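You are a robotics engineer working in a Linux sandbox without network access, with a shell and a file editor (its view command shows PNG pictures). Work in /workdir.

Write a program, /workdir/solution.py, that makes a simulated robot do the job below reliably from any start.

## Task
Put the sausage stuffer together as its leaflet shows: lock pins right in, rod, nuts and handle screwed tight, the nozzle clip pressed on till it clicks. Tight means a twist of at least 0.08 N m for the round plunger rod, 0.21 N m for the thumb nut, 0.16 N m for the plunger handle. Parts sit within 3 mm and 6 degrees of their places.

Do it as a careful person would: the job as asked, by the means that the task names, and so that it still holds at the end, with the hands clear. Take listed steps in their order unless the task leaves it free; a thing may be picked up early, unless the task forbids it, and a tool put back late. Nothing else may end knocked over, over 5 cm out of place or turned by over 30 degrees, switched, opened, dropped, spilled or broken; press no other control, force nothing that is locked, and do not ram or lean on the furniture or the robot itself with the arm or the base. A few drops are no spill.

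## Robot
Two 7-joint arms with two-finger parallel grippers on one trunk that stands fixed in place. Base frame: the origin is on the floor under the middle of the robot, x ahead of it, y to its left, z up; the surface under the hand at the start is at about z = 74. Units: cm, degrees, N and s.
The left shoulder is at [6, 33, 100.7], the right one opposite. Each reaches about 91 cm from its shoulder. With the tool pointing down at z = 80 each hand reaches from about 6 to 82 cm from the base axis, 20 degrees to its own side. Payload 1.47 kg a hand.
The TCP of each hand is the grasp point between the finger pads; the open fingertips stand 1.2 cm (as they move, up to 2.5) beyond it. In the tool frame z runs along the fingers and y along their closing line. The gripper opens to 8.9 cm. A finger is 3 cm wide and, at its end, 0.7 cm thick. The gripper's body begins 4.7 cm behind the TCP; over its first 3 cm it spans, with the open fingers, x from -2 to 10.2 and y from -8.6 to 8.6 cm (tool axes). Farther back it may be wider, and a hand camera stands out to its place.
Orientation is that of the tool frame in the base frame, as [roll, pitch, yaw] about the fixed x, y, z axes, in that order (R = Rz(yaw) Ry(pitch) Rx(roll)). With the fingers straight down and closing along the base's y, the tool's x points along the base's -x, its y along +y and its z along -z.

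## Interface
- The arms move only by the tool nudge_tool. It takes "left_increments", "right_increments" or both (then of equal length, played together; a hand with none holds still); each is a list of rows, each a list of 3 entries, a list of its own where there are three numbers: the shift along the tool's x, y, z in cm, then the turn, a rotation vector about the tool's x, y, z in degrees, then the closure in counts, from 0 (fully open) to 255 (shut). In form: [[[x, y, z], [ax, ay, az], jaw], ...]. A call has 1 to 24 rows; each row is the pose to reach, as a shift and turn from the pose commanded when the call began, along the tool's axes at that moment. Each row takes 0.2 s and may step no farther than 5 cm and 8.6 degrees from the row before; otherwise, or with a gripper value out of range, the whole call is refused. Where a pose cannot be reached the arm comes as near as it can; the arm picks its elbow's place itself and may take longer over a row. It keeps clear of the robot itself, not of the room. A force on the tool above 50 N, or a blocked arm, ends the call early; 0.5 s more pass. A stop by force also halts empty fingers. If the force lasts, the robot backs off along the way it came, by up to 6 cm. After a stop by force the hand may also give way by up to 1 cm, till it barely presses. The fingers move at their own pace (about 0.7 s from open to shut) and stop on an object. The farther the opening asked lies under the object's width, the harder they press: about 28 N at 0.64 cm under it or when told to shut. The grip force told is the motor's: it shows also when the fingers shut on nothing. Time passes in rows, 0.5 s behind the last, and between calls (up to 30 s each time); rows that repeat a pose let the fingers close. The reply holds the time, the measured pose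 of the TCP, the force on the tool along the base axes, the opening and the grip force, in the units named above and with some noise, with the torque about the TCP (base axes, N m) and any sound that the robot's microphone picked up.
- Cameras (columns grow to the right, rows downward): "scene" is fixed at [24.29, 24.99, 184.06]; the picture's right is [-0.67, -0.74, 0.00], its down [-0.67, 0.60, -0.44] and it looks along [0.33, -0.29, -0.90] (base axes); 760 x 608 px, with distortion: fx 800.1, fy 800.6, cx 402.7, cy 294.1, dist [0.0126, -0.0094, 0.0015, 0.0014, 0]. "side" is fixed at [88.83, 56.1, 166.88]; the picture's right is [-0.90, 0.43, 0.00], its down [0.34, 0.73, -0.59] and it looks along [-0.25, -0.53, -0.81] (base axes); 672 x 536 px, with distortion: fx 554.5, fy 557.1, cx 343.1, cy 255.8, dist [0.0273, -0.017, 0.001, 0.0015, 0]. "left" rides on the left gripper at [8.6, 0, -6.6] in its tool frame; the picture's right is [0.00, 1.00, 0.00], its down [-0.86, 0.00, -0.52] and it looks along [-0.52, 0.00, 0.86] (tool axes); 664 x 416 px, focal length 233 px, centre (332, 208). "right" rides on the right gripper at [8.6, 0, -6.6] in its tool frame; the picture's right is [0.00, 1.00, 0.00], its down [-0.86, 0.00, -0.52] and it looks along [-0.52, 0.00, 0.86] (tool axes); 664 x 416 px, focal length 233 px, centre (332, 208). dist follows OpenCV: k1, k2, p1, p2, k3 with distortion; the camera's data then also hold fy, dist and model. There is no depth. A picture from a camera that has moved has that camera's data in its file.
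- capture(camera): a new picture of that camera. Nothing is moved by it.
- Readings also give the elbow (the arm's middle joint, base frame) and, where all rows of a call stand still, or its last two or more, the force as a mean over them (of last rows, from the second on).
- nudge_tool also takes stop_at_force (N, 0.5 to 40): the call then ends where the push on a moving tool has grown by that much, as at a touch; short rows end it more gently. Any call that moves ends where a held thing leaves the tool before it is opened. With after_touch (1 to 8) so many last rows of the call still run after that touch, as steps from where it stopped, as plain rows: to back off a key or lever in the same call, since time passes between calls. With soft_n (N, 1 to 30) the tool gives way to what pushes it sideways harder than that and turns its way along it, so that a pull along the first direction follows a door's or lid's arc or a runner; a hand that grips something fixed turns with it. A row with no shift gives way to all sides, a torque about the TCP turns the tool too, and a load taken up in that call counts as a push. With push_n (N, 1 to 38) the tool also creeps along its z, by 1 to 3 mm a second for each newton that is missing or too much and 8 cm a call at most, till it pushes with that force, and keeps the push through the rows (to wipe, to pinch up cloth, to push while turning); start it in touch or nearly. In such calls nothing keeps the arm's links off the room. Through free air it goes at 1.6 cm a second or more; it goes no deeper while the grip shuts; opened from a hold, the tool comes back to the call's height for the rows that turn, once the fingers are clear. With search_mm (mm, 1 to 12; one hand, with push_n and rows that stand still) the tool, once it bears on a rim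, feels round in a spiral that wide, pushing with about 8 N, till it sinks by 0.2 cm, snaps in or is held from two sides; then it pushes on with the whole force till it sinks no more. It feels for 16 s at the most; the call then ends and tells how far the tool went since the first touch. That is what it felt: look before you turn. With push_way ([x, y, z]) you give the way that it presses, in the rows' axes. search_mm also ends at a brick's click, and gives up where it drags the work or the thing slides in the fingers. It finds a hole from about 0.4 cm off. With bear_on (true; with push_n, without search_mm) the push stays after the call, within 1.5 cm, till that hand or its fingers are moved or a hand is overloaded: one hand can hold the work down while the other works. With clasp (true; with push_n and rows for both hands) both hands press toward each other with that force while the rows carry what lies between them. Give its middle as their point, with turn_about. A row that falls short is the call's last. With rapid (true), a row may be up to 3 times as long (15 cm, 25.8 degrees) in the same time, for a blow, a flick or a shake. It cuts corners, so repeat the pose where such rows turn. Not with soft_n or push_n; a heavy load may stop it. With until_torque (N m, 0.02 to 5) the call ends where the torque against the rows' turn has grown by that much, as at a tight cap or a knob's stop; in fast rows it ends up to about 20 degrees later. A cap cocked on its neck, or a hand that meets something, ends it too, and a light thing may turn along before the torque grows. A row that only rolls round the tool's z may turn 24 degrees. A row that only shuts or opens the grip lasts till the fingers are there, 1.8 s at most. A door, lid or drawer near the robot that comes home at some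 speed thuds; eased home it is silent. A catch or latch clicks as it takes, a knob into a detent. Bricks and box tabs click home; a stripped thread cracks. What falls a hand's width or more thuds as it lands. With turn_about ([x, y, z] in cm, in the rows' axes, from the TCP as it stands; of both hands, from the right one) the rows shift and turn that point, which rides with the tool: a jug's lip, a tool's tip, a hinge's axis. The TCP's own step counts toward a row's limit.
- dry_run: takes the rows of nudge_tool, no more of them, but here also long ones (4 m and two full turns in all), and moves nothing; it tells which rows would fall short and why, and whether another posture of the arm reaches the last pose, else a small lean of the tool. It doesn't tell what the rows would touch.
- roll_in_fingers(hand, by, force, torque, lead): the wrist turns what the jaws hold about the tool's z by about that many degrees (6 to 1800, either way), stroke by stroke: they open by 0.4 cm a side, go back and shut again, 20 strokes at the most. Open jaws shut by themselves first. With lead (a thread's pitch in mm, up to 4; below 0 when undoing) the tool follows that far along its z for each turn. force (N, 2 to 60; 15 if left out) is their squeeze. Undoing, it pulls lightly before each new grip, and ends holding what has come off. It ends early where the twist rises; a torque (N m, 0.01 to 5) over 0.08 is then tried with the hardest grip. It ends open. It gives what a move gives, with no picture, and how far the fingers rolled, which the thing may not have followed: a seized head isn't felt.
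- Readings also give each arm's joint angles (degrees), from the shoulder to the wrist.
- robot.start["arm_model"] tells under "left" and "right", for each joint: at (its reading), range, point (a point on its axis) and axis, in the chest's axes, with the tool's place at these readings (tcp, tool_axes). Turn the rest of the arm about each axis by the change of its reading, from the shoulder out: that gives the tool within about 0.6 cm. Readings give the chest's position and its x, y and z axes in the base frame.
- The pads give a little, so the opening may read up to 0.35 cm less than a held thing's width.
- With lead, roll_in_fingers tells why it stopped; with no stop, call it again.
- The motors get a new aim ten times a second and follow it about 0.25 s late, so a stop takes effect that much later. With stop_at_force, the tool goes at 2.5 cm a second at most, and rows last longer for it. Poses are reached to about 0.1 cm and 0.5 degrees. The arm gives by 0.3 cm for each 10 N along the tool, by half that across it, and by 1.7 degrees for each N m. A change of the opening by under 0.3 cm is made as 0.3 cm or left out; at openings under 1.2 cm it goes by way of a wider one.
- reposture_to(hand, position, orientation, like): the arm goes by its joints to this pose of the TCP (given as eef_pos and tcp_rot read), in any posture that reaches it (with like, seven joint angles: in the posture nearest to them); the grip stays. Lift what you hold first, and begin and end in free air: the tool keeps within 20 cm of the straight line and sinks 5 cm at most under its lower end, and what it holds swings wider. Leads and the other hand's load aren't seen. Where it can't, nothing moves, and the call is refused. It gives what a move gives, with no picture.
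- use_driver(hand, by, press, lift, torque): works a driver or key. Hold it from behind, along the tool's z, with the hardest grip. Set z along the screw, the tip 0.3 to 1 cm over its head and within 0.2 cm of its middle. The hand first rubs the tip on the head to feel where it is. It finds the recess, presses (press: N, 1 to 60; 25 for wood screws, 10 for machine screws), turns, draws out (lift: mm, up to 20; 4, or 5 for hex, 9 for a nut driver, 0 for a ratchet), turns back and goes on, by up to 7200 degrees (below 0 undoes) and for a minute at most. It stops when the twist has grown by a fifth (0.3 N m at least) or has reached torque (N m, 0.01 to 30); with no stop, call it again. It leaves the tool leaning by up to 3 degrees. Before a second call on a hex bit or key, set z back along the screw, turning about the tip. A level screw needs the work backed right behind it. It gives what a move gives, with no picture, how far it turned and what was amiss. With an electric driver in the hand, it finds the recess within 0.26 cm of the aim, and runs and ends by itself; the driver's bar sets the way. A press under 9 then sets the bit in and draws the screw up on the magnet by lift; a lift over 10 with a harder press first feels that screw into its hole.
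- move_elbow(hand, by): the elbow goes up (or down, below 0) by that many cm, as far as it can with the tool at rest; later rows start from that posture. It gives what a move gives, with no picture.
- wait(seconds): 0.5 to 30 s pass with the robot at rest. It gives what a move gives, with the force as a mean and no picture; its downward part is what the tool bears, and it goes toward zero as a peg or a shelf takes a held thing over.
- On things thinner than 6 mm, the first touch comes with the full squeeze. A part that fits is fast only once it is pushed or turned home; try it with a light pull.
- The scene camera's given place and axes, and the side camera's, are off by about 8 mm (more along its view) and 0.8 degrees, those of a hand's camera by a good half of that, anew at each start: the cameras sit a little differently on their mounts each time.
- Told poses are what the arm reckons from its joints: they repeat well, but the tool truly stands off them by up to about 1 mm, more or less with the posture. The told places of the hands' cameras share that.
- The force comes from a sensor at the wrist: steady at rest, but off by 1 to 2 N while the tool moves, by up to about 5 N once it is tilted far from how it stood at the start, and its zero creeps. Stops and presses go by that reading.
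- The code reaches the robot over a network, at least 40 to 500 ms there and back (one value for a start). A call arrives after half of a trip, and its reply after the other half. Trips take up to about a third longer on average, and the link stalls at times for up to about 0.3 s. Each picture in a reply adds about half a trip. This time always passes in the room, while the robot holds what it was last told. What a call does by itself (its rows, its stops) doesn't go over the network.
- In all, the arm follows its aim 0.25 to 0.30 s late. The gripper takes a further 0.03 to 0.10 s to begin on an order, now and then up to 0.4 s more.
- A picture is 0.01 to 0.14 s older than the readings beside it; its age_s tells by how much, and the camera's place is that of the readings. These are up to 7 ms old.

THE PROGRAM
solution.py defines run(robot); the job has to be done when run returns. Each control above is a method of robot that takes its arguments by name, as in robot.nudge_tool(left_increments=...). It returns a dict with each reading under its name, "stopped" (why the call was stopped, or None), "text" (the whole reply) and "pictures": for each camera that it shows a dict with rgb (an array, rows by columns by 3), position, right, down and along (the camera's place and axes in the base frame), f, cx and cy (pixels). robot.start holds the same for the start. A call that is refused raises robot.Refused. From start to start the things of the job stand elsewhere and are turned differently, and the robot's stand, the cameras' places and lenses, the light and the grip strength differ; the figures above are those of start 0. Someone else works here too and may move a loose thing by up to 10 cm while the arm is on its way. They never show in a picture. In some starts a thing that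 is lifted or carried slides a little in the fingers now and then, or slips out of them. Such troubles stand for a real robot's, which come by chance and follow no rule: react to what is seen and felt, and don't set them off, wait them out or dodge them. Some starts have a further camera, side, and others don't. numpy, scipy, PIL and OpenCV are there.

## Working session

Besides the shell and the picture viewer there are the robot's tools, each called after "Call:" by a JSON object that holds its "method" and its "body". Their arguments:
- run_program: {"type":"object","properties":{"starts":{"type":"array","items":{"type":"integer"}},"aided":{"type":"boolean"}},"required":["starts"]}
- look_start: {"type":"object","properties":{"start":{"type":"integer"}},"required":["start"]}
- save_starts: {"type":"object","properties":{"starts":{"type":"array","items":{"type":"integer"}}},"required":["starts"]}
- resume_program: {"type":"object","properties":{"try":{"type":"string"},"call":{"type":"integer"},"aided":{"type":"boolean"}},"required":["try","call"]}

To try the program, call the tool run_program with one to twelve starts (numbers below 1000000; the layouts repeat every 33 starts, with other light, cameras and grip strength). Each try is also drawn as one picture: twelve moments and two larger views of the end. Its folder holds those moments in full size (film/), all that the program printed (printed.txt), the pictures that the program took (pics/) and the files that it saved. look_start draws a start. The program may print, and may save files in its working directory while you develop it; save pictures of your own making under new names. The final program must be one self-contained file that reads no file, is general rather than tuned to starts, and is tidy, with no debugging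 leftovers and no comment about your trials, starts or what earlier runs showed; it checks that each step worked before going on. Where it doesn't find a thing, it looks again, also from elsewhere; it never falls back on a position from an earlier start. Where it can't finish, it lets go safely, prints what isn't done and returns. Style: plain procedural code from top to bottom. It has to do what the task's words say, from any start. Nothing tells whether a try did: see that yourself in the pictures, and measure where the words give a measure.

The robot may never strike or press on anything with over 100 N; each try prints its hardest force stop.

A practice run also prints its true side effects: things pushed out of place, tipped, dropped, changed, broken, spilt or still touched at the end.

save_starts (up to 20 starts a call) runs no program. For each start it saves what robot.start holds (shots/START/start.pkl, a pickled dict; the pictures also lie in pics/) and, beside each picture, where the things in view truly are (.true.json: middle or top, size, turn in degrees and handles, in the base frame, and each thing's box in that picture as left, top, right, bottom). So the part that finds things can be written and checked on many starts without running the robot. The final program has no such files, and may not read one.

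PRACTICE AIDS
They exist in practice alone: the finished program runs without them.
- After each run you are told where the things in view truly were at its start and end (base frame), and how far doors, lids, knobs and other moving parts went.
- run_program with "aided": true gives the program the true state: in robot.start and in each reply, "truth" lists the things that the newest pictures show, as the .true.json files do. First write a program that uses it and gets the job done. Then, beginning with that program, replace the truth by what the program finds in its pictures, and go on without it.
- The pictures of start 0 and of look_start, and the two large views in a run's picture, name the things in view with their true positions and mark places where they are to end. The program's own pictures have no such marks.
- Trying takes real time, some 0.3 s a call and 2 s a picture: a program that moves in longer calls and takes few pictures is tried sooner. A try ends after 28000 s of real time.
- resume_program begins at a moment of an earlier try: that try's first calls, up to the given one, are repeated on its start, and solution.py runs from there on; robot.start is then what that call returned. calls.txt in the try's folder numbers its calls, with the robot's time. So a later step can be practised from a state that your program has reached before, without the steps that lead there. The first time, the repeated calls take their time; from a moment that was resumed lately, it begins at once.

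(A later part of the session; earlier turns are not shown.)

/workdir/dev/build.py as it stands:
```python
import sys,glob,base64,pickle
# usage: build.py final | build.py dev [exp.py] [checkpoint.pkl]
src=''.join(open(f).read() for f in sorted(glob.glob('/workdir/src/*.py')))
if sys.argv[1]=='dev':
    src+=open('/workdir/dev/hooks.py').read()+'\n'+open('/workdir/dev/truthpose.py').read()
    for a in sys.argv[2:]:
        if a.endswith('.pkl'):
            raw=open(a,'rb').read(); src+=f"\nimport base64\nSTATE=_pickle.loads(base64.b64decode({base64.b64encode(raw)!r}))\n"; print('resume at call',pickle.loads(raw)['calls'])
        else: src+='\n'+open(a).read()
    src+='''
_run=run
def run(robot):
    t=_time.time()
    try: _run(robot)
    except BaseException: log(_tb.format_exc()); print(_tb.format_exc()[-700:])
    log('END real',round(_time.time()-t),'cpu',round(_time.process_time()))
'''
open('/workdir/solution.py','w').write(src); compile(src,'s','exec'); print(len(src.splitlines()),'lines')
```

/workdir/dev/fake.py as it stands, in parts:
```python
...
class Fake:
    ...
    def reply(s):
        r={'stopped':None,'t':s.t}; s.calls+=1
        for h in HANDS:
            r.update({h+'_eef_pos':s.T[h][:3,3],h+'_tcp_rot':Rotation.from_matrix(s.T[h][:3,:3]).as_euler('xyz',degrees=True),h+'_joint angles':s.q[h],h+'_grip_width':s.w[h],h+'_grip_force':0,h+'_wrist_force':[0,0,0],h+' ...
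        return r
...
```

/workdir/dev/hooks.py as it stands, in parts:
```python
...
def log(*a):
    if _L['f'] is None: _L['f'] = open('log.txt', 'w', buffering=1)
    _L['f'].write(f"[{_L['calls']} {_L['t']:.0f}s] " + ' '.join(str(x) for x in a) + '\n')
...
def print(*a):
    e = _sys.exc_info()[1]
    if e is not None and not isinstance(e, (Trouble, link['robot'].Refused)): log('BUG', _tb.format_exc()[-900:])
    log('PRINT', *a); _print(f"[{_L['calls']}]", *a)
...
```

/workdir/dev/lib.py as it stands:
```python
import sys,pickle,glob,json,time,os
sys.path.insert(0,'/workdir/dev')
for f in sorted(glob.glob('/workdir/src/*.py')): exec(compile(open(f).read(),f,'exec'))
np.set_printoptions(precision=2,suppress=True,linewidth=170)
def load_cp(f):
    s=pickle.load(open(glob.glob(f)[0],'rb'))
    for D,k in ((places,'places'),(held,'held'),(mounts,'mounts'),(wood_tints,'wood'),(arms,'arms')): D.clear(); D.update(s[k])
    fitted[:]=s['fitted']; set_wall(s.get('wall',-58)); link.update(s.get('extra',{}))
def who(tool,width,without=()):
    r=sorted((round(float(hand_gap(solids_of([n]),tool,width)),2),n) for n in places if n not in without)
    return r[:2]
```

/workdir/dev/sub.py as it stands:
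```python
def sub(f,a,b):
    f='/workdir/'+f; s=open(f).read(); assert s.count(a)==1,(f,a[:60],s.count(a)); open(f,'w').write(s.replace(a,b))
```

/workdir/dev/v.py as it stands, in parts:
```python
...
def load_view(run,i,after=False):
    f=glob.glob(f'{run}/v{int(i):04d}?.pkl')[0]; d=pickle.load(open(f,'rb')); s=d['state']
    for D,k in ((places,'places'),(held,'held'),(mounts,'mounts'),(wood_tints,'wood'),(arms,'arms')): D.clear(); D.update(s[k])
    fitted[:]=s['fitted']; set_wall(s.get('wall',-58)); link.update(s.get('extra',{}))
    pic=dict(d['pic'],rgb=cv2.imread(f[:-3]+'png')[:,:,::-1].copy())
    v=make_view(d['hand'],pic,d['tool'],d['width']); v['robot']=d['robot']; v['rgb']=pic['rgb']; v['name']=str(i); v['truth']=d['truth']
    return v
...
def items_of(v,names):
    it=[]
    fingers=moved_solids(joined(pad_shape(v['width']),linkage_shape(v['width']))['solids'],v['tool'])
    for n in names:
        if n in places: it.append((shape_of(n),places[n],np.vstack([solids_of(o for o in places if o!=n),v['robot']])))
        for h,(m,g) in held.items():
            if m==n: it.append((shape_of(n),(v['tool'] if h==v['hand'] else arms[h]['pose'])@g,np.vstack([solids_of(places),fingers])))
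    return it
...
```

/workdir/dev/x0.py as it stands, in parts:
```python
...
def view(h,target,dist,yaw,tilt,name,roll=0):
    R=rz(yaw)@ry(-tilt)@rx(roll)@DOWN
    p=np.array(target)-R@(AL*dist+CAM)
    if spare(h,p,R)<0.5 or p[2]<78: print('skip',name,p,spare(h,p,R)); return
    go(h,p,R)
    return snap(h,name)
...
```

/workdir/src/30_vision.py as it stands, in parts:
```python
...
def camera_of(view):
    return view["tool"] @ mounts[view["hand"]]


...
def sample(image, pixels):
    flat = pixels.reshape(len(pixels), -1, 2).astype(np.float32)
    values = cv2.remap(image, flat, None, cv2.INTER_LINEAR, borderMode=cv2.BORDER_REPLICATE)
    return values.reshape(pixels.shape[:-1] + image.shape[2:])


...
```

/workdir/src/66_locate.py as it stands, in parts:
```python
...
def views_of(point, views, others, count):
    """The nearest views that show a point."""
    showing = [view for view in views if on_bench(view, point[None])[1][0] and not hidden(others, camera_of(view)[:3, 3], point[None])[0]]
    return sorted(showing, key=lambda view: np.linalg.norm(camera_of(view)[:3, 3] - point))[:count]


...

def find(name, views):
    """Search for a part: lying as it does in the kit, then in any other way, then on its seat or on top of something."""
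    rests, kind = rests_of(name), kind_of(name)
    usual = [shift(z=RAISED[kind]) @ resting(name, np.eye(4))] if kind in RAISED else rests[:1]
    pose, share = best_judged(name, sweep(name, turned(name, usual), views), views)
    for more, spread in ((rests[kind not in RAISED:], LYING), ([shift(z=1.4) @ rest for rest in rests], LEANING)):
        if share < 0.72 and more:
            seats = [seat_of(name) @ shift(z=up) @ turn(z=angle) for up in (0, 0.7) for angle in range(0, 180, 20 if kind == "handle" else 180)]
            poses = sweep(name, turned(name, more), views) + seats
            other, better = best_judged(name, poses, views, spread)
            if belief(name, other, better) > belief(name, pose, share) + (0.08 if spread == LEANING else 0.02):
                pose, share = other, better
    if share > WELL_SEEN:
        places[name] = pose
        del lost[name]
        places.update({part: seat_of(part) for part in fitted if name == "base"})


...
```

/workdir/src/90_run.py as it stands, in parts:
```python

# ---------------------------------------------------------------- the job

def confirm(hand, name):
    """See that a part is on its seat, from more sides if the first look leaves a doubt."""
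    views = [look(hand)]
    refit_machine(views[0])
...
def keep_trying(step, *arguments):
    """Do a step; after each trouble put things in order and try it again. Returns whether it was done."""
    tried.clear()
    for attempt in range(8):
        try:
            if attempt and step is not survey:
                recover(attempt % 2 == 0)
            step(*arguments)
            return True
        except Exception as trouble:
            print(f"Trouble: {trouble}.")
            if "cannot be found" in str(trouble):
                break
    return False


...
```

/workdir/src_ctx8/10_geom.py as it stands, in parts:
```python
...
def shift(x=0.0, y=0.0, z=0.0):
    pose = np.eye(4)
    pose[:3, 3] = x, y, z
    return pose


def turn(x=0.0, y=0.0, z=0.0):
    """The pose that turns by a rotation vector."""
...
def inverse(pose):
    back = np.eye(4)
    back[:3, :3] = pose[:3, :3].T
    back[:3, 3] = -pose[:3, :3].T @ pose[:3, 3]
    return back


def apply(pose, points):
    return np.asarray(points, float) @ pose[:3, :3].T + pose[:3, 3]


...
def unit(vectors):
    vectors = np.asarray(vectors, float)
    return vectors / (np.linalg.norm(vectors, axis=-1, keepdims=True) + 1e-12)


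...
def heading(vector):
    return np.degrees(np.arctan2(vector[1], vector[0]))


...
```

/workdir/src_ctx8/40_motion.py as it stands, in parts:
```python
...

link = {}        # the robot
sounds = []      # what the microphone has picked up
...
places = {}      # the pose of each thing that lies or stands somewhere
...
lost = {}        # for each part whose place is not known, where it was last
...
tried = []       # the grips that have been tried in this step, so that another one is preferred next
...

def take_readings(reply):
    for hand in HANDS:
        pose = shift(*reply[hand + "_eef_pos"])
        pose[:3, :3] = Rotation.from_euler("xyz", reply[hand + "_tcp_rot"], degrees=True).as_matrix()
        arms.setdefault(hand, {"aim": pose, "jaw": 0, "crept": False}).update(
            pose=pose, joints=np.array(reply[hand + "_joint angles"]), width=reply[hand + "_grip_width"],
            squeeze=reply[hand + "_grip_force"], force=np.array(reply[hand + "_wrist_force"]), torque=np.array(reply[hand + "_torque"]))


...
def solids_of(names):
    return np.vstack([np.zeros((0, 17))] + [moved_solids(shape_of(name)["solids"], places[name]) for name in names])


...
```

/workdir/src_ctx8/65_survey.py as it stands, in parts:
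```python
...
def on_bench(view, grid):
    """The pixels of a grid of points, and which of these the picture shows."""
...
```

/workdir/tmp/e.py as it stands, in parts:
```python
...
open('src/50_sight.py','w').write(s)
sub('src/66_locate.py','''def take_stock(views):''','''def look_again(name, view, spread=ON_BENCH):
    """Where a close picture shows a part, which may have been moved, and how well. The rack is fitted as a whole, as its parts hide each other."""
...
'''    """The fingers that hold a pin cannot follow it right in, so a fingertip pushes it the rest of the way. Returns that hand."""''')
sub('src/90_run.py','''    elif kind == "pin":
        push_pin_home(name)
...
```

```bash
cd /workdir && cat > tmp/ph.py <<'E'
exec(open('/workdir/dev/v.py').read().split("if __name__")[0])
import warnings,re; warnings.filterwarnings('ignore')
def dark(view,pose,others):
    eye = apply(inverse(pose), camera_of(view)[:3, 3]) - 2.1 * Z
    quarters = round(heading(eye) / 90)
    face = pose @ turn(z=90 * quarters) @ shift(0.7, 0, 2.1)
    grid = np.stack(np.meshgrid(0, np.linspace(-0.25, 0.25, 7), np.linspace(-1.4, 1.4, 29)), axis=-1)[:, 0]
    P=apply(face, grid)
    pixels, shown = on_bench(dict(view,robot=others), P)
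    shades = sample(view["shades"], pixels)[..., 0]
    facing=unit(camera_of(view)[:3,3]-face[:3,3])@face[:3,0]
    return quarters%2==0, shades[:, 10:19].min()/np.median(shades), shown.mean(), facing, np.median(shades)
R=[]
for run in sorted(glob.glob('/workdir/runs/04[01]_start*')):
    for l in open(run+'/log.txt'):
        m=re.match(r'\[(\d+) \d+s\] (held|refit) (post \d) ',l)
        if m:
            try: v=load_view(run,int(m[1]))
            except Exception: continue
            it=items_of(v,[m[3]])
            if not it: continue
            r=dark(v,it[0][1],it[0][2])
            if r[2]>0.9: R.append((r[0],round(r[1],2),round(r[3],2),round(r[4]),m[2],run[-11:],m[1]))
for h in (True,False):
    print(h,len([r for r in R if r[0]==h]))
    for r in sorted({r for r in R if r[0]==h},key=lambda r:-r[1] if h else r[1])[:14]: print('  ',*r)
    print(np.percentile([r[1] for r in R if r[0]==h],[0,10,50,90,100]),np.percentile([r[2] for r in R if r[0]==h],[0,10,50,90,100]))
E
OMP_NUM_THREADS=1 python3 tmp/ph.py
```

```text
True 47
   True 0.94 0.38 36 held /041_start1 343
   True 0.94 0.65 78 held 041_start32 343
   True 0.88 0.65 58 held 041_start32 346
   True 0.72 0.38 61 held /041_start9 263
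   True 0.63 0.38 20 held 041_start11 316
   True 0.6 0.67 59 held 041_start32 349
   True 0.59 0.67 56 held 041_start32 351
   True 0.58 0.38 23 held 041_start11 318
   True 0.57 0.38 53 held /041_start5 292
   True 0.48 0.37 46 held 041_start11 312
   True 0.45 0.39 24 held /041_start9 269
   True 0.39 0.39 27 held /041_start9 267
   True 0.38 0.39 29 held 041_start13 325
   True 0.36 0.39 29 held 041_start13 327
[0.05 0.12 0.3  0.72 0.94] [0.27 0.37 0.39 0.62 0.67]
False 48
   False 0.6 0.46 18 held /041_start5 316
   False 0.75 0.47 14 held /041_start5 319
   False 0.8 0.53 58 held /041_start9 293
   False 0.91 0.49 47 held 041_start10 296
   False 0.91 0.49 45 held 041_start10 298
   False 0.92 0.47 58 held 041_start12 333
   False 0.93 0.47 46 held /041_start1 404
   False 0.94 0.48 48 held /041_start3 321
   False 0.94 0.47 45 held /041_start1 402
   False 0.94 0.48 52 held /041_start3 323
   False 0.95 0.52 66 held /041_start9 289
   False 0.95 0.46 52 held 041_start10 314
   False 0.95 0.47 53 held 041_start10 317
   False 0.95 0.55 66 held /041_start9 303
[0.6  0.8  0.96 0.98 0.99] [0.41 0.46 0.49 0.52 0.55]
```

```bash
cd /workdir && cat > tmp/ph2.py <<'E'
exec(open('/workdir/tmp/ph.py').read().split("R=[]")[0])
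run='/workdir/runs/041_start1'
load_view(run,370); P=places['post 2'].copy(); oth=solids_of(o for o in places if o!='post 2')
for f in sorted(glob.glob(run+'/v03[4-7]*.pkl')):
    i=int(f.split('/')[-1][1:5])
    if not 345<i<371: continue
    v=load_view(run,i)
    print(i,np.round(dark(v,P,np.vstack([oth,v['robot']])),2),np.round(dark(v,P@shift(z=6),np.vstack([oth,v['robot']])),2),np.linalg.norm(camera_of(v)[:3,3]-P[:3,3]).round())
E
OMP_NUM_THREADS=1 python3 tmp/ph2.py
```

```text
350 [ 1.    0.2   1.    0.79 80.63] [ 1.    0.96  1.    0.77 89.17] 42.0
352 [ 1.    0.18  1.    0.95 79.13] [ 1.    0.98  1.    0.9  85.63] 33.0
354 [ 1.    0.27  1.    0.89 66.89] [ 1.    0.99  1.    0.95 72.56] 36.0
356 [ 1.    0.32  1.    0.78 72.62] [ 1.    0.98  1.    0.81 78.48] 44.0
360 [  1.     0.34   1.     0.64 104.3 ] [  1.     0.99   1.     0.59 107.3 ] 50.0
362 [ 1.    0.08  1.    0.66 81.72] [ 1.    0.97  1.    0.6  85.22] 45.0
364 [ 1.    0.36  1.    0.5  83.72] [ 1.    0.98  1.    0.46 86.42] 60.0
366 [ 1.    0.59  1.    0.5  73.21] [ 1.    0.98  1.    0.46 74.59] 64.0
370 [ 1.    0.27  1.    0.44 49.79] [ 1.    0.96  1.    0.57 59.29] 26.0
```

```bash
cd /workdir && python3 - <<'E'
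exec(open('/workdir/dev/sub.py').read())
sub('src/66_locate.py','''def find(name, views):
''','''def rolled_right(name, pose, views):
    """A post that has fallen may lie on any side, which only the holes for its pin give away."""
    top = max((pose @ turn(z=angle) for angle in range(0, 360, 90)), key=lambda side: side[2, 0])
    strip = apply(top, np.stack(np.meshgrid(0.7, np.linspace(-0.25, 0.25, 7), np.linspace(0.7, 3.5, 29)), axis=-1)[:, 0])
    near = views_of(strip[3, 14] + 0.2 * Z, views, solids_of(other for other in places if other != name), 3)
    if top[2, 0] < 0.7 or not near:
        return pose
    shades = [sample(view["shades"], on_bench(view, strip)[0])[..., 0] for view in near]
    return top if np.median([shade[:, 10:19].min() / np.median(shade) for shade in shades]) < 0.7 else top @ turn(z=90)


def find(name, views):
''')
sub('src/66_locate.py',"        places[name] = pose\n        del lost[name]\n","        places[name] = rolled_right(name, pose, views) if kind == \"post\" else pose\n        del lost[name]\n")
sub('src/40_motion.py','''def take_readings(reply):
''','''def take_readings(reply):
    link["time"] = reply["t"]
''')
sub('src/40_motion.py',"link = {}        # the robot","link = {}        # the robot and its time")
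sub('src/90_run.py','''    tried.clear()
    for attempt in range(8):''','''    tried.clear()
    deadline = link["time"] + PATIENCE
    for attempt in range(8):''')
sub('src/90_run.py','''if "cannot be found" in str(trouble):''','''if "cannot be found" in str(trouble) or link["time"] > deadline:''')
sub('src/90_run.py','''# ---------------------------------------------------------------- the job
''','''# ---------------------------------------------------------------- the job

PATIENCE = 1500      # seconds after which a step that keeps going wrong is given up

''')
E
cat > tmp/ph3.py <<'E'
exec(open('/workdir/tmp/ph.py').read().split("R=[]")[0])
run='/workdir/runs/041_start1'
V=[load_view(run,i) for i in (350,352,354,356,360,362,364,366)]
load_view(run,370); P=places['post 2'].copy()
for p in (P,P@turn(z=90),P@shift(z=6)): print(rolled_right('post 2',p,V)[2,:3])
E
OMP_NUM_THREADS=1 python3 tmp/ph3.py; sed -n 1,12p src/90_run.py
cat > tmp/runfake.sh <<'E'
cd /workdir; OMP_NUM_THREADS=1 timeout 570 python3 tmp/f2.py "$@"
E
bash tmp/runfake.sh 1 10 11 15 5 32 2 4 8 14
```

```text
[ 1.  0. -0.]
[ 1.  0. -0.]
[ 0. -1. -0.]


# ---------------------------------------------------------------- the job

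PATIENCE = 1500      # seconds after which a step that keeps going wrong is given up


def confirm(hand, name):
    """See that a part is on its seat, from more sides if the first look leaves a doubt."""
    views = [look(hand)]
    refit_machine(views[0])
    for second in (False, True):
10 cpu62 pin1:l0 vpin pin2:l0 vpin |56,7| barrel:r6 pin1:l3 pin2:l5 >1 clip:l3
1 cpu90 pin2:l0 vpin vnut vgas |59,2| barrel:r6 pin1:l6 pin2:r4 >1 clip:l3
11 cpu62 pin1:l0 vpin pin2:r0 vpin vnut |56,6| barrel:r6 pin1:l5 pin2:r5 >1 clip:l4
15 cpu78 vnut vnut vcro |59,0| barrel:r6 pin1:l5 pin2:r6 >1 clip:l3
5 cpu77 pin1:l0 vpin pin2:l0 vpin vnut |57,7| barrel:r6 pin1:l4 pin2:r5 >2 clip:l4
32 cpu88 pin2:l0 vpin vnut |58,1| barrel:r6 pin1:l4 pin2:l4 !left arm has no clear way.! !left arm has no clear way.! vpin pin2:r6 >1 clip:r6
2 cpu64 pin1:l0 vpin pin2:r0 vpin vnut |57,5| barrel:r6 pin1:l3 pin2:r4 >1 clip:l5
8 cpu55 pin1:l0 vpin pin2:r0 vpin |60,0| barrel:r6 pin1:l3 pin2:r3 >1 clip:l4
4 cpu89 pin1:l0 vpin pin2:r0 vpin vnut vnut |57,-3| barrel:r6 pin1:l4 pin2:r4 >1 clip:l3
14 cpu62 pin1:l0 vpin pin2:l0 vpin vnut |56,7| rod:l9 >0 barrel:r6 pin1:l3 pin2:r4 >1 clip:l4
```

```bash
cd /workdir && rm -rf src_ctx7 && cp -r src src_ctx9 && python3 dev/build.py dev
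```

```text
2481 lines
```

Call:
{"method": "run_program", "body": {"starts": [14,16,17,18,19,20,21,22,23,24,25,26], "aided": true}}

```text
start 14: the program ran to its end; ended at 1782 s after 1016 calls; force stops 0; side effects: none; picture: runs/042_start14/film.png
truly, at the start (base frame, cm): stuffer base middle [71.5, 9.4, 77.7], turned -85.0 degrees; yellow gasket middle [54.3, -12.0, 75.5], turned -100.0 degrees; white piston middle [73.8, -32.3, 76.3], turned -6.0 degrees; blue seal middle [52.2, -23.3, 75.6], turned -100.0 degrees; steel barrel middle [77.7, -15.2, 79.0], turned -68.0 degrees; square post middle [78.5, 35.5, 84.3], turned -90.0 degrees; lock pin middle [58.1, 16.5, 74.8], turned -56.0 degrees; square post middle [78.5, 25.5, 84.3], turned -90.0 degrees; lock pin middle [58.7, 9.2, 74.8], turned -73.0 degrees; red crossbar middle [67.6, -16.2, 74.7], turned -88.0 degrees; white nozzle middle [60.7, 45.1, 76.8], turned -64.0 degrees; thumb nut middle [44.5, 5.5, 74.9], turned -41.0 degrees; thumb nut middle [54.9, -0.3, 74.9], turned -121.0 degrees; round plunger rod middle [78.5, 30.5, 81.1], turned -90.0 degrees; plunger handle middle [69.3, 30.0, 75.1], turned -132.0 degrees; nozzle clip middle [60.9, 36.5, 74.7], turned 72.0 degrees
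truly, at the end (base frame, cm): stuffer base middle [57.1, 7.0, 77.7], turned -92.0 degrees; yellow gasket middle [57.1, 7.0, 80.3], turned -146.0 degrees; white piston middle [57.1, 7.2, 83.7], turned 70.0 degrees; blue seal middle [57.0, 7.1, 82.8], turned 6.0 degrees; steel barrel middle [57.1, 7.1, 85.6], turned 35.0 degrees; square post middle [57.4, 15.2, 85.0], turned -94.0 degrees; lock pin middle [56.6, 15.3, 77.6], turned -104.0 degrees; square post middle [56.8, -1.2, 85.1], turned -94.0 degrees; lock pin middle [56.0, -1.1, 77.6], turned -89.0 degrees; red crossbar middle [57.1, 7.0, 92.7], turned -91.0 degrees; white nozzle middle [47.5, 7.3, 77.6], turned -90.0 degrees; thumb nut middle [57.4, 15.3, 94.3], turned -175.0 degrees; thumb nut middle [56.8, -1.2, 94.3], turned -54.0 degrees; round plunger rod middle [57.1, 7.2, 91.2], turned 30.0 degrees; plunger handle middle [57.1, 7.2, 97.9], turned -93.0 degrees; nozzle clip middle [51.6, 7.2, 79.8], turned 88.0 degrees
[442] Trouble: the crossbar slipped out of the fingers.
[938] Trouble: the left arm has no clear way.
[938] Trouble: the left arm has no clear way.
[1016] The sausage stuffer is put together.

start 16: the program ran to its end; ended at 1082 s after 516 calls; force stops 0; side effects: none; picture: runs/042_start16/film.png
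truly, at the start (base frame, cm): stuffer base middle [72.4, 7.3, 77.7], turned -94.0 degrees; yellow gasket middle [56.5, -8.7, 75.5], turned -94.0 degrees; white piston middle [87.8, -26.0, 76.3], turned -55.0 degrees; blue seal middle [55.6, -20.1, 75.6], turned -94.0 degrees; steel barrel middle [77.4, -12.9, 79.0], turned 163.0 degrees; square post middle [76.0, 33.3, 84.3], turned -105.0 degrees; lock pin middle [52.5, 14.8, 74.8], turned -85.0 degrees; square post middle [73.3, 23.6, 84.3], turned -105.0 degrees; lock pin middle [54.4, 9.6, 74.8], turned -110.0 degrees; red crossbar middle [67.4, -18.0, 74.7], turned -87.0 degrees; white nozzle middle [53.4, 38.0, 76.8], turned -99.0 degrees; thumb nut middle [57.7, 1.6, 74.9], turned -28.0 degrees; thumb nut middle [43.4, 3.4, 74.9], turned 123.0 degrees; round plunger rod middle [74.6, 28.4, 81.1], turned -105.0 degrees; plunger handle middle [55.6, 19.7, 75.1], turned 179.0 degrees; nozzle clip middle [64.4, 40.9, 74.7], turned -12.0 degrees
truly, at the end (base frame, cm): stuffer base middle [56.9, 9.8, 77.7], turned -92.0 degrees; yellow gasket middle [56.9, 9.8, 80.3], turned -111.0 degrees; white piston middle [56.8, 9.8, 83.7], turned -13.0 degrees; blue seal middle [56.8, 9.8, 82.8], turned -108.0 degrees; steel barrel middle [56.8, 9.9, 85.6], turned -94.0 degrees; square post middle [57.3, 18.0, 85.0], turned 88.0 degrees; lock pin middle [56.4, 18.0, 77.6], turned -96.0 degrees; square post middle [56.5, 1.6, 85.0], turned -92.0 degrees; lock pin middle [55.7, 1.7, 77.6], turned -89.0 degrees; red crossbar middle [67.4, -18.0, 74.7], turned -87.0 degrees; white nozzle middle [53.4, 38.0, 76.8], turned -99.0 degrees; thumb nut middle [60.5, 28.3, 74.9], turned -96.0 degrees; thumb nut middle [43.4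, 3.4, 74.9], turned 123.0 degrees; round plunger rod middle [56.8, 9.8, 91.2], turned -167.0 degrees; plunger handle middle [39.0, 21.2, 75.1], turned 180.0 degrees; nozzle clip middle [64.4, 40.9, 74.7], turned -12.0 degrees
[111] Trouble: the nut 2 slipped out of the fingers.
[421] Trouble: the pin 2 is not on its seat.
[512] Trouble: the pin 2 cannot be found.
[516] Not done: pin 2, crossbar, nut 1, nut 2, handle, nozzle, clip.

start 17: the program ran to its end; ended at 1568 s after 876 calls; force stops 0; side effects: none; picture: runs/042_start17/film.png
truly, at the start (base frame, cm): stuffer base middle [67.8, 1.6, 77.7], turned -93.0 degrees; yellow gasket middle [47.1, -17.6, 75.5], turned -90.0 degrees; white piston middle [84.6, -31.9, 76.3], turned -153.0 degrees; blue seal middle [47.1, -29.1, 75.6], turned -90.0 degrees; steel barrel middle [73.3, -17.4, 79.0], turned -94.0 degrees; square post middle [73.5, 30.5, 84.3], turned -90.0 degrees; lock pin middle [56.5, 9.6, 74.8], turned -104.0 degrees; square post middle [73.5, 20.5, 84.3], turned -90.0 degrees; lock pin middle [52.3, 4.2, 74.8], turned -66.0 degrees; red crossbar middle [64.6, -21.2, 74.7], turned -91.0 degrees; white nozzle middle [49.0, 37.9, 76.8], turned -86.0 degrees; thumb nut middle [57.8, -13.9, 74.9], turned 122.0 degrees; thumb nut middle [54.6, -5.1, 74.9], turned -85.0 degrees; round plunger rod middle [73.5, 25.5, 81.1], turned -90.0 degrees; plunger handle middle [60.6, 21.0, 75.1], turned -166.0 degrees; nozzle clip middle [56.2, 30.8, 74.7], turned -27.0 degrees
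truly, at the end (base frame, cm): stuffer base middle [59.5, 2.5, 77.7], turned -92.0 degrees; yellow gasket middle [59.5, 2.4, 80.3], turned -159.0 degrees; white piston middle [59.5, 2.5, 83.7], turned 76.0 degrees; blue seal middle [59.5, 2.5, 82.8], turned -143.0 degrees; steel barrel middle [59.6, 2.5, 85.6], turned 6.0 degrees; square post middle [59.8, 10.6, 85.0], turned -95.0 degrees; lock pin middle [59.0, 10.7, 77.6], turned -92.0 degrees; square post middle [59.1, -5.7, 85.0], turned -95.0 degrees; lock pin middle [58.3, -5.7, 77.6], turned -93.0 degrees; red crossbar middle [59.6, 2.5, 92.7], turned -92.0 degrees; white nozzle middle [49.8, 2.9, 77.6], turned -92.0 degrees; thumb nut middle [59.1, -5.7, 94.3], turned -42.0 degrees; thumb nut middle [59.8, 10.6, 94.3], turned -81.0 degrees; round plunger rod middle [59.5, 2.5, 91.2], turned 43.0 degrees; plunger handle middle [59.5, 2.5, 97.9], turned 87.0 degrees; nozzle clip middle [54.0, 2.7, 79.8], turned 88.0 degrees
[72] Trouble: the fingers did not close on the nut 1 as they should.
[77] Trouble: the nut 1 is not where it was.
[177] Trouble: the rod slipped out of the fingers.
[876] The sausage stuffer is put together.

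start 18: the program ran to its end; ended at 1569 s after 735 calls; force stops 0; side effects: none; picture: runs/042_start18/film.png
truly, at the start (base frame, cm): stuffer base middle [67.8, -3.2, 77.7], turned -94.0 degrees; yellow gasket middle [54.7, -21.8, 75.5], turned -99.0 degrees; white piston middle [74.3, -42.7, 76.3], turned -129.0 degrees; blue seal middle [52.9, -33.2, 75.6], turned -99.0 degrees; steel barrel middle [73.0, -26.1, 79.0], turned -76.0 degrees; square post middle [73.5, 25.5, 84.3], turned -90.0 degrees; lock pin middle [55.0, 7.9, 74.8], turned -96.0 degrees; square post middle [73.5, 15.5, 84.3], turned -90.0 degrees; lock pin middle [54.0, -3.2, 74.8], turned -88.0 degrees; red crossbar middle [63.5, -30.4, 74.7], turned -88.0 degrees; white nozzle middle [61.4, 30.3, 76.8], turned -86.0 degrees; thumb nut middle [47.1, -10.4, 74.9], turned -143.0 degrees; thumb nut middle [43.2, -17.4, 74.9], turned -113.0 degrees; round plunger rod middle [73.5, 20.5, 81.1], turned -90.0 degrees; plunger handle middle [58.8, 17.4, 75.1], turned -58.0 degrees; nozzle clip middle [48.0, 2.9, 74.7], turned -78.0 degrees
truly, at the end (base frame, cm): stuffer base middle [59.7, -1.7, 77.7], turned -88.0 degrees; yellow gasket middle [59.7, -1.8, 80.3], turned -156.0 degrees; white piston middle [59.8, -1.7, 83.7], turned 38.0 degrees; blue seal middle [59.8, -1.7, 82.8], turned -125.0 degrees; steel barrel middle [59.7, -1.7, 85.6], turned -60.0 degrees; square post middle [59.3, 6.4, 85.0], turned -90.0 degrees; lock pin middle [58.5, 6.4, 77.6], turned -91.0 degrees; square post middle [60.0, -9.9, 85.0], turned -90.0 degrees; lock pin middle [59.2, -9.9, 77.6], turned -89.0 degrees; red crossbar middle [59.8, -1.8, 92.7], turned -87.0 degrees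; white nozzle middle [50.0, -2.1, 77.6], turned -87.0 degrees; thumb nut middle [59.3, 6.4, 94.3], turned -79.0 degrees; thumb nut middle [60.0, -9.9, 94.3], turned 146.0 degrees; round plunger rod middle [59.8, -1.7, 91.2], turned 63.0 degrees; plunger handle middle [59.8, -1.7, 97.9], turned -88.0 degrees; nozzle clip middle [54.1, -2.0, 79.8], turned 93.0 degrees
[735] The sausage stuffer is put together.

start 19: the program ran to its end; ended at 1425 s after 743 calls; force stops 0; side effects: none; picture: runs/042_start19/film.png
truly, at the start (base frame, cm): stuffer base middle [65.1, 6.6, 77.7], turned -93.0 degrees; yellow gasket middle [52.7, -14.6, 75.5], turned -81.0 degrees; white piston middle [73.6, -26.5, 76.3], turned 46.0 degrees; blue seal middle [54.6, -25.9, 75.6], turned -81.0 degrees; steel barrel middle [71.9, -12.9, 79.0], turned -76.0 degrees; square post middle [73.1, 34.9, 84.3], turned -95.0 degrees; lock pin middle [52.8, 15.2, 74.8], turned -116.0 degrees; square post middle [72.2, 24.9, 84.3], turned -95.0 degrees; lock pin middle [52.0, 9.6, 74.8], turned -79.0 degrees; red crossbar middle [63.5, -16.5, 74.7], turned -90.0 degrees; white nozzle middle [53.9, 43.3, 76.8], turned -68.0 degrees; thumb nut middle [45.3, 4.4, 74.9], turned -137.0 degrees; thumb nut middle [43.2, -5.1, 74.9], turned 20.0 degrees; round plunger rod middle [72.6, 29.9, 81.1], turned -95.0 degrees; plunger handle middle [60.3, 25.8, 75.1], turned 129.0 degrees; nozzle clip middle [39.7, 12.8, 74.7], turned -78.0 degrees
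truly, at the end (base frame, cm): stuffer base middle [57.0, 7.3, 77.7], turned -91.0 degrees; yellow gasket middle [57.0, 7.3, 80.3], turned 8.0 degrees; white piston middle [57.0, 7.4, 83.7], turned 17.0 degrees; blue seal middle [57.0, 7.4, 82.8], turned -79.0 degrees; steel barrel middle [57.0, 7.4, 85.6], turned 28.0 degrees; square post middle [57.0, 15.5, 85.0], turned 87.0 degrees; lock pin middle [56.2, 15.5, 77.6], turned -94.0 degrees; square post middle [56.9, -0.9, 85.0], turned 86.0 degrees; lock pin middle [56.1, -0.8, 77.6], turned -93.0 degrees; red crossbar middle [57.0, 7.3, 92.7], turned -90.0 degrees; white nozzle middle [47.3, 7.5, 77.6], turned -90.0 degrees; thumb nut middle [57.0, 15.5, 94.3], turned 13.0 degrees; thumb nut middle [56.9, -0.9, 94.3], turned 171.0 degrees; round plunger rod middle [57.0, 7.4, 91.2], turned -14.0 degrees; plunger handle middle [57.0, 7.4, 97.9], turned 89.0 degrees; nozzle clip middle [51.4, 7.4, 79.8], turned 91.0 degrees
[743] The sausage stuffer is put together.

start 20: the program ran to its end; ended at 1675 s after 796 calls; force stops 0; side effects: none; picture: runs/042_start20/film.png
truly, at the start (base frame, cm): stuffer base middle [69.2, 2.7, 77.7], turned -90.0 degrees; yellow gasket middle [58.8, -15.2, 75.5], turned -91.0 degrees; white piston middle [80.8, -29.4, 76.3], turned -36.0 degrees; blue seal middle [58.5, -26.7, 75.6], turned -91.0 degrees; steel barrel middle [77.4, -17.5, 79.0], turned -91.0 degrees; square post middle [77.0, 31.6, 84.3], turned -87.0 degrees; lock pin middle [53.6, 9.2, 74.8], turned -94.0 degrees; square post middle [77.6, 21.7, 84.3], turned -87.0 degrees; lock pin middle [55.6, 3.4, 74.8], turned -100.0 degrees; red crossbar middle [69.0, -21.2,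 74.7], turned -91.0 degrees; white nozzle middle [54.8, 27.7, 76.8], turned -78.0 degrees; thumb nut middle [53.1, -3.1, 74.9], turned 15.0 degrees; thumb nut middle [45.7, -17.9, 74.9], turned -9.0 degrees; round plunger rod middle [77.3, 26.7, 81.1], turned -87.0 degrees; plunger handle middle [66.8, 23.7, 75.1], turned -155.0 degrees; nozzle clip middle [51.9, 17.1, 74.7], turned -66.0 degrees
truly, at the end (base frame, cm): stuffer base middle [56.6, 5.8, 77.7], turned -90.0 degrees; yellow gasket middle [56.7, 5.7, 80.3], turned -166.0 degrees; white piston middle [56.5, 5.5, 83.7], turned -91.0 degrees; blue seal middle [56.6, 5.6, 82.8], turned 157.0 degrees; steel barrel middle [56.6, 5.7, 85.6], turned 15.0 degrees; square post middle [56.6, 13.9, 85.0], turned -91.0 degrees; lock pin middle [55.8, 14.0, 77.6], turned -92.0 degrees; square post middle [56.7, -2.4, 85.0], turned -93.0 degrees; lock pin middle [55.8, -2.4, 77.6], turned 78.0 degrees; red crossbar middle [56.6, 5.6, 92.7], turned -90.0 degrees; white nozzle middle [47.0, 5.7, 77.6], turned -90.0 degrees; thumb nut middle [56.6, 13.9, 94.3], turned -139.0 degrees; thumb nut middle [56.7, -2.4, 94.3], turned -50.0 degrees; round plunger rod middle [56.5, 5.5, 91.2], turned -100.0 degrees; plunger handle middle [56.5, 5.5, 97.9], turned 90.0 degrees; nozzle clip middle [51.1, 5.7, 79.8], turned 91.0 degrees
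[91] Trouble: the nut 1 slipped out of the fingers.
[796] The sausage stuffer is put together.

start 21: the program ran to its end; ended at 937 s after 489 calls; force stops 0; side effects: none; picture: runs/042_start21/film.png
truly, at the start (base frame, cm): stuffer base middle [68.0, 9.1, 77.7], turned -112.0 degrees; yellow gasket middle [50.0, -10.4, 75.5], turned -93.0 degrees; white piston middle [62.8, -33.6, 76.3], turned 168.0 degrees; blue seal middle [49.4, -21.8, 75.6], turned -93.0 degrees; steel barrel middle [72.9, -10.2, 79.0], turned -93.0 degrees; square post middle [72.0, 39.3, 84.3], turned -87.0 degrees; lock pin middle [48.8, 14.6, 74.8], turned -110.0 degrees; square post middle [72.5, 29.3, 84.3], turned -87.0 degrees; lock pin middle [52.6, 2.0, 74.8], turned -115.0 degrees; red crossbar middle [63.5, -16.5, 74.7], turned -90.0 degrees; white nozzle middle [47.3, 37.9, 76.8], turned -95.0 degrees; thumb nut middle [42.6, 16.8, 74.9], turned 7.0 degrees; thumb nut middle [37.5, -10.3, 74.9], turned 76.0 degrees; round plunger rod middle [72.3, 34.3, 81.1], turned -87.0 degrees; plunger handle middle [65.3, 32.8, 75.6], turned -90.0 degrees; nozzle clip middle [51.3, 26.1, 74.7], turned -97.0 degrees
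truly, at the end (base frame, cm): stuffer base middle [56.8, 8.9, 77.7], turned -93.0 degrees; yellow gasket middle [56.8, 8.8, 80.3], turned -143.0 degrees; white piston middle [56.8, 8.9, 83.7], turned -75.0 degrees; blue seal middle [56.8, 8.9, 82.8], turned -160.0 degrees; steel barrel middle [56.8, 8.8, 85.6], turned 141.0 degrees; square post middle [57.2, 17.1, 85.0], turned 87.0 degrees; lock pin middle [56.5, 17.2, 77.6], turned -94.0 degrees; square post middle [56.3, 0.7, 85.0], turned -93.0 degrees; lock pin middle [55.5, 0.7, 77.6], turned -93.0 degrees; red crossbar middle [63.5, -16.5, 74.7], turned -90.0 degrees; white nozzle middle [47.3, 37.9, 76.8], turned -95.0 degrees; thumb nut middle [42.6, 16.8, 74.9], turned 7.0 degrees; thumb nut middle [37.5, -10.3, 74.9], turned 76.0 degrees; round plunger rod middle [56.8, 8.9, 91.2], turned -122.0 degrees; plunger handle middle [65.3, 32.8, 75.6], turned -90.0 degrees; nozzle clip middle [51.3, 26.1, 74.7], turned -97.0 degrees
[124] Trouble: the seal slipped out of the fingers.
[396] Trouble: the pin 2 is not on its seat.
[485] Trouble: the pin 2 cannot be found.
[489] Not done: pin 2, crossbar, nut 1, nut 2, handle, nozzle, clip.

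start 22: the program ran to its end; ended at 1410 s after 755 calls; force stops 0; side effects: none; picture: runs/042_start22/film.png
truly, at the start (base frame, cm): stuffer base middle [70.2, 8.0, 77.7], turned -85.0 degrees; yellow gasket middle [52.8, -12.5, 75.5], turned -106.0 degrees; white piston middle [72.3, -24.4, 76.3], turned -107.0 degrees; blue seal middle [49.6, -23.6, 75.6], turned -106.0 degrees; steel barrel middle [72.2, -10.9, 79.0], turned -89.0 degrees; square post middle [72.6, 36.8, 84.3], turned -86.0 degrees; lock pin middle [48.3, 15.1, 74.8], turned -77.0 degrees; square post middle [73.3, 26.8, 84.3], turned -86.0 degrees; lock pin middle [56.6, 15.4, 74.8], turned -88.0 degrees; red crossbar middle [62.8, -16.7, 74.7], turned -89.0 degrees; white nozzle middle [55.3, 43.2, 76.8], turned -86.0 degrees; thumb nut middle [54.9, 5.2, 74.9], turned 164.0 degrees; thumb nut middle [52.7, -2.7, 74.9], turned -17.0 degrees; round plunger rod middle [73.0, 31.8, 81.1], turned -86.0 degrees; plunger handle middle [61.8, 31.4, 75.1], turned 140.0 degrees; nozzle clip middle [48.5, 27.0, 74.7], turned 56.0 degrees
truly, at the end (base frame, cm): stuffer base middle [56.5, 7.5, 77.7], turned -90.0 degrees; yellow gasket middle [56.6, 7.4, 80.3], turned -165.0 degrees; white piston middle [56.6, 7.5, 83.7], turned -42.0 degrees; blue seal middle [56.7, 7.5, 82.8], turned -8.0 degrees; steel barrel middle [56.6, 7.5, 85.6], turned 15.0 degrees; square post middle [56.5, 15.7, 85.0], turned -93.0 degrees; lock pin middle [55.7, -0.7, 77.6], turned -89.0 degrees; square post middle [56.5, -0.7, 85.0], turned 87.0 degrees; lock pin middle [55.7, 15.7, 77.6], turned -93.0 degrees; red crossbar middle [56.6, 7.5, 92.7], turned -90.0 degrees; white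 nozzle middle [46.8, 7.4, 77.6], turned -90.0 degrees; thumb nut middle [56.5, 15.7, 94.3], turned -146.0 degrees; thumb nut middle [56.5, -0.7, 94.3], turned -147.0 degrees; round plunger rod middle [56.6, 7.5, 91.2], turned 125.0 degrees; plunger handle middle [56.6, 7.5, 97.9], turned -90.0 degrees; nozzle clip middle [51.0, 7.5, 79.8], turned 91.0 degrees
[557] Trouble: the handle has moved.
[560] Trouble: the handle has moved.
[755] The sausage stuffer is put together.

start 23: the program ran to its end; ended at 1435 s after 742 calls; force stops 0; side effects: none; picture: runs/042_start23/film.png
truly, at the start (base frame, cm): stuffer base middle [66.7, -3.5, 77.7], turned -89.0 degrees; yellow gasket middle [47.6, -22.6, 75.5], turned -80.0 degrees; white piston middle [78.8, -39.3, 76.3], turned 19.0 degrees; blue seal middle [49.6, -33.9, 75.6], turned -80.0 degrees; steel barrel middle [71.9, -23.5, 79.0], turned -84.0 degrees; square post middle [71.9, 28.7, 84.3], turned -85.0 degrees; lock pin middle [63.9, 10.6, 74.8], turned -78.0 degrees; square post middle [72.7, 18.7, 84.3], turned -85.0 degrees; lock pin middle [54.0, 6.2, 74.8], turned -88.0 degrees; red crossbar middle [62.3, -28.2, 74.7], turned -90.0 degrees; white nozzle middle [57.1, 29.7, 76.8], turned -103.0 degrees; thumb nut middle [53.5, -4.5, 74.9], turned -82.0 degrees; thumb nut middle [55.4, -11.4, 74.9], turned -86.0 degrees; round plunger rod middle [72.3, 23.7, 81.1], turned -85.0 degrees; plunger handle middle [54.6, 17.5, 75.1], turned -134.0 degrees; nozzle clip middle [37.0, 11.5, 74.7], turned -9.0 degrees
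truly, at the end (base frame, cm): stuffer base middle [60.3, -0.9, 77.7], turned -87.0 degrees; yellow gasket middle [60.3, -0.9, 80.3], turned -167.0 degrees; white piston middle [60.3, -0.9, 83.7], turned -3.0 degrees; blue seal middle [60.3, -0.9, 82.8], turned 139.0 degrees; steel barrel middle [60.3, -0.8, 85.6], turned -63.0 degrees; square post middle [59.8, 7.3, 85.0], turned -89.0 degrees; lock pin middle [59.0, 7.4, 77.6], turned -89.0 degrees; square post middle [60.7, -9.0, 85.0], turned -90.0 degrees; lock pin middle [59.9, -9.0, 77.6], turned -84.0 degrees; red crossbar middle [60.4, -0.9, 92.7], turned 93.0 degrees; white nozzle middle [50.6, -1.3, 77.6], turned -87.0 degrees; thumb nut middle [59.8, 7.3, 94.3], turned -34.0 degrees; thumb nut middle [60.7, -9.0, 94.3], turned -153.0 degrees; round plunger rod middle [60.3, -0.9, 91.2], turned 99.0 degrees; plunger handle middle [60.3, -0.9, 97.9], turned 93.0 degrees; nozzle clip middle [54.7, -1.1, 79.8], turned 93.0 degrees
[742] The sausage stuffer is put together.

start 24: the program ran to its end; ended at 1456 s after 756 calls; force stops 0; side effects: none; picture: runs/042_start24/film.png
truly, at the start (base frame, cm): stuffer base middle [68.1, 5.3, 77.7], turned -91.0 degrees; yellow gasket middle [51.3, -17.1, 75.5], turned -126.0 degrees; white piston middle [78.3, -32.4, 76.3], turned -130.0 degrees; blue seal middle [44.7, -26.5, 75.6], turned -126.0 degrees; steel barrel middle [71.3, -17.6, 79.0], turned -57.0 degrees; square post middle [72.6, 34.0, 84.3], turned -85.0 degrees; lock pin middle [53.6, 9.6, 74.8], turned -111.0 degrees; square post middle [73.4, 24.0, 84.3], turned -85.0 degrees; lock pin middle [53.3, -5.4, 74.8], turned -99.0 degrees; red crossbar middle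 [61.9, -24.6, 74.7], turned 90.0 degrees; white nozzle middle [58.2, 38.5, 76.8], turned -103.0 degrees; thumb nut middle [41.0, 8.1, 74.9], turned 9.0 degrees; thumb nut middle [48.1, 2.5, 74.9], turned -35.0 degrees; round plunger rod middle [73.0, 29.0, 81.1], turned -85.0 degrees; plunger handle middle [62.3, 26.0, 75.1], turned 71.0 degrees; nozzle clip middle [54.4, 17.6, 74.7], turned -124.0 degrees
truly, at the end (base frame, cm): stuffer base middle [59.7, 3.3, 77.7], turned -93.0 degrees; yellow gasket middle [59.7, 3.2, 80.3], turned -173.0 degrees; white piston middle [59.7, 3.3, 83.7], turned 104.0 degrees; blue seal middle [59.7, 3.3, 82.8], turned 155.0 degrees; steel barrel middle [59.8, 3.2, 85.6], turned -47.0 degrees; square post middle [60.2, 11.4, 85.0], turned -96.0 degrees; lock pin middle [59.3, 11.5, 77.6], turned -96.0 degrees; square post middle [59.3, -4.9, 85.0], turned -96.0 degrees; lock pin middle [58.4, -4.8, 77.6], turned -95.0 degrees; red crossbar middle [59.7, 3.2, 92.7], turned 87.0 degrees; white nozzle middle [50.1, 3.8, 77.6], turned -94.0 degrees; thumb nut middle [60.2, 11.4, 94.3], turned -52.0 degrees; thumb nut middle [59.3, -4.9, 94.3], turned 60.0 degrees; round plunger rod middle [59.7, 3.3, 91.2], turned 53.0 degrees; plunger handle middle [59.7, 3.3, 97.9], turned 87.0 degrees; nozzle clip middle [54.2, 3.6, 79.8], turned 87.0 degrees
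[756] The sausage stuffer is put together.

start 25: the program ran to its end; ended at 929 s after 467 calls; force stops 0; side effects: none; picture: runs/042_start25/film.png
truly, at the start (base frame, cm): stuffer base middle [66.7, 8.4, 77.7], turned -91.0 degrees; yellow gasket middle [52.3, -14.1, 75.5], turned -95.0 degrees; white piston middle [76.5, -29.2, 76.3], turned -177.0 degrees; blue seal middle [51.3, -25.6, 75.6], turned -95.0 degrees; steel barrel middle [72.3, -15.3, 79.0], turned -90.0 degrees; square post middle [73.5, 35.5, 84.3], turned -90.0 degrees; lock pin middle [63.4, 25.9, 74.8], turned -80.0 degrees; square post middle [73.5, 25.5, 84.3], turned -90.0 degrees; lock pin middle [51.1, 11.1, 74.8], turned -100.0 degrees; red crossbar middle [63.2, -16.9, 74.7], turned -91.0 degrees; white nozzle middle [50.7, 41.4, 76.8], turned -61.0 degrees; thumb nut middle [49.6, 4.9, 74.9], turned -142.0 degrees; thumb nut middle [52.3, -4.7, 74.9], turned -77.0 degrees; round plunger rod middle [73.5, 30.5, 81.1], turned -90.0 degrees; plunger handle middle [56.6, 32.0, 75.1], turned -165.0 degrees; nozzle clip middle [49.3, 17.2, 74.7], turned 20.0 degrees
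truly, at the end (base frame, cm): stuffer base middle [56.8, 7.0, 77.7], turned -94.0 degrees; yellow gasket middle [56.8, 7.0, 80.3], turned -159.0 degrees; white piston middle [56.8, 7.1, 83.7], turned -20.0 degrees; blue seal middle [56.8, 7.1, 82.8], turned 171.0 degrees; steel barrel middle [56.7, 7.1, 85.6], turned 12.0 degrees; square post middle [57.3, 15.2, 85.0], turned 86.0 degrees; lock pin middle [56.5, 15.2, 77.6], turned -93.0 degrees; square post middle [56.2, -1.1, 85.0], turned -94.0 degrees; lock pin middle [55.5, -1.2, 77.6], turned -93.0 degrees; red crossbar middle [63.2, -16.9, 74.7], turned -91.0 degrees; white nozzle middle [50.7, 41.4, 76.8], turned -61.0 degrees; thumb nut middle [54.0, 23.9, 74.9], turned 128.0 degrees; thumb nut middle [42.1, -14.9, 74.9], turned 13.0 degrees; round plunger rod middle [56.8, 7.1, 91.2], turned -93.0 degrees; plunger handle middle [56.6, 32.0, 75.1], turned -165.0 degrees; nozzle clip middle [45.0, 23.8, 74.7], turned -170.0 degrees
[374] Trouble: the pin 2 is not on its seat.
[463] Trouble: the pin 2 cannot be found.
[467] Not done: pin 2, crossbar, nut 1, nut 2, handle, nozzle, clip.

start 26: the program ran to its end; ended at 1417 s after 717 calls; force stops 0; side effects: none; picture: runs/042_start26/film.png
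truly, at the start (base frame, cm): stuffer base middle [65.0, 6.7, 77.7], turned -88.0 degrees; yellow gasket middle [56.2, -11.4, 75.5], turned -90.0 degrees; white piston middle [80.9, -24.8, 76.3], turned -106.0 degrees; blue seal middle [56.2, -22.9, 75.6], turned -90.0 degrees; steel barrel middle [68.9, -13.2, 79.0], turned -104.0 degrees; square post middle [71.4, 38.8, 84.3], turned -85.0 degrees; lock pin middle [65.9, 21.3, 74.8], turned -108.0 degrees; square post middle [72.4, 28.8, 84.3], turned -85.0 degrees; lock pin middle [51.0, -0.5, 74.8], turned -84.0 degrees; red crossbar middle [61.3, -33.3, 74.7], turned 168.0 degrees; white nozzle middle [59.8, 40.6, 76.8], turned -71.0 degrees; thumb nut middle [45.3, 4.1, 74.9], turned 158.0 degrees; thumb nut middle [38.0, -6.8, 74.9], turned -72.0 degrees; round plunger rod middle [71.9, 33.8, 81.1], turned -85.0 degrees; plunger handle middle [52.4, 24.3, 75.1], turned -41.0 degrees; nozzle clip middle [34.8, 16.0, 74.7], turned 109.0 degrees
truly, at the end (base frame, cm): stuffer base middle [56.4, 7.2, 77.7], turned -90.0 degrees; yellow gasket middle [56.5, 7.2, 80.3], turned 31.0 degrees; white piston middle [56.6, 7.4, 83.7], turned -150.0 degrees; blue seal middle [56.6, 7.4, 82.8], turned 3.0 degrees; steel barrel middle [56.6, 7.3, 85.6], turned 0.0 degrees; square post middle [56.4, 15.4, 85.0], turned 88.0 degrees; lock pin middle [55.6, 15.4, 77.6], turned -88.0 degrees; square post middle [56.5, -1.0, 85.0], turned 88.0 degrees; lock pin middle [55.7, -0.9, 77.6], turned -87.0 degrees; red crossbar middle [56.6, 7.3, 92.7], turned 90.0 degrees; white nozzle middle [46.8, 7.1, 77.6], turned -89.0 degrees; thumb nut middle [56.4, 15.4, 94.3], turned -8.0 degrees; thumb nut middle [56.5, -0.9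, 94.3], turned -66.0 degrees; round plunger rod middle [56.6, 7.4, 91.2], turned 61.0 degrees; plunger handle middle [56.6, 7.4, 97.9], turned -90.0 degrees; nozzle clip middle [50.9, 7.2, 79.8], turned 91.0 degrees
[717] The sausage stuffer is put together.
```

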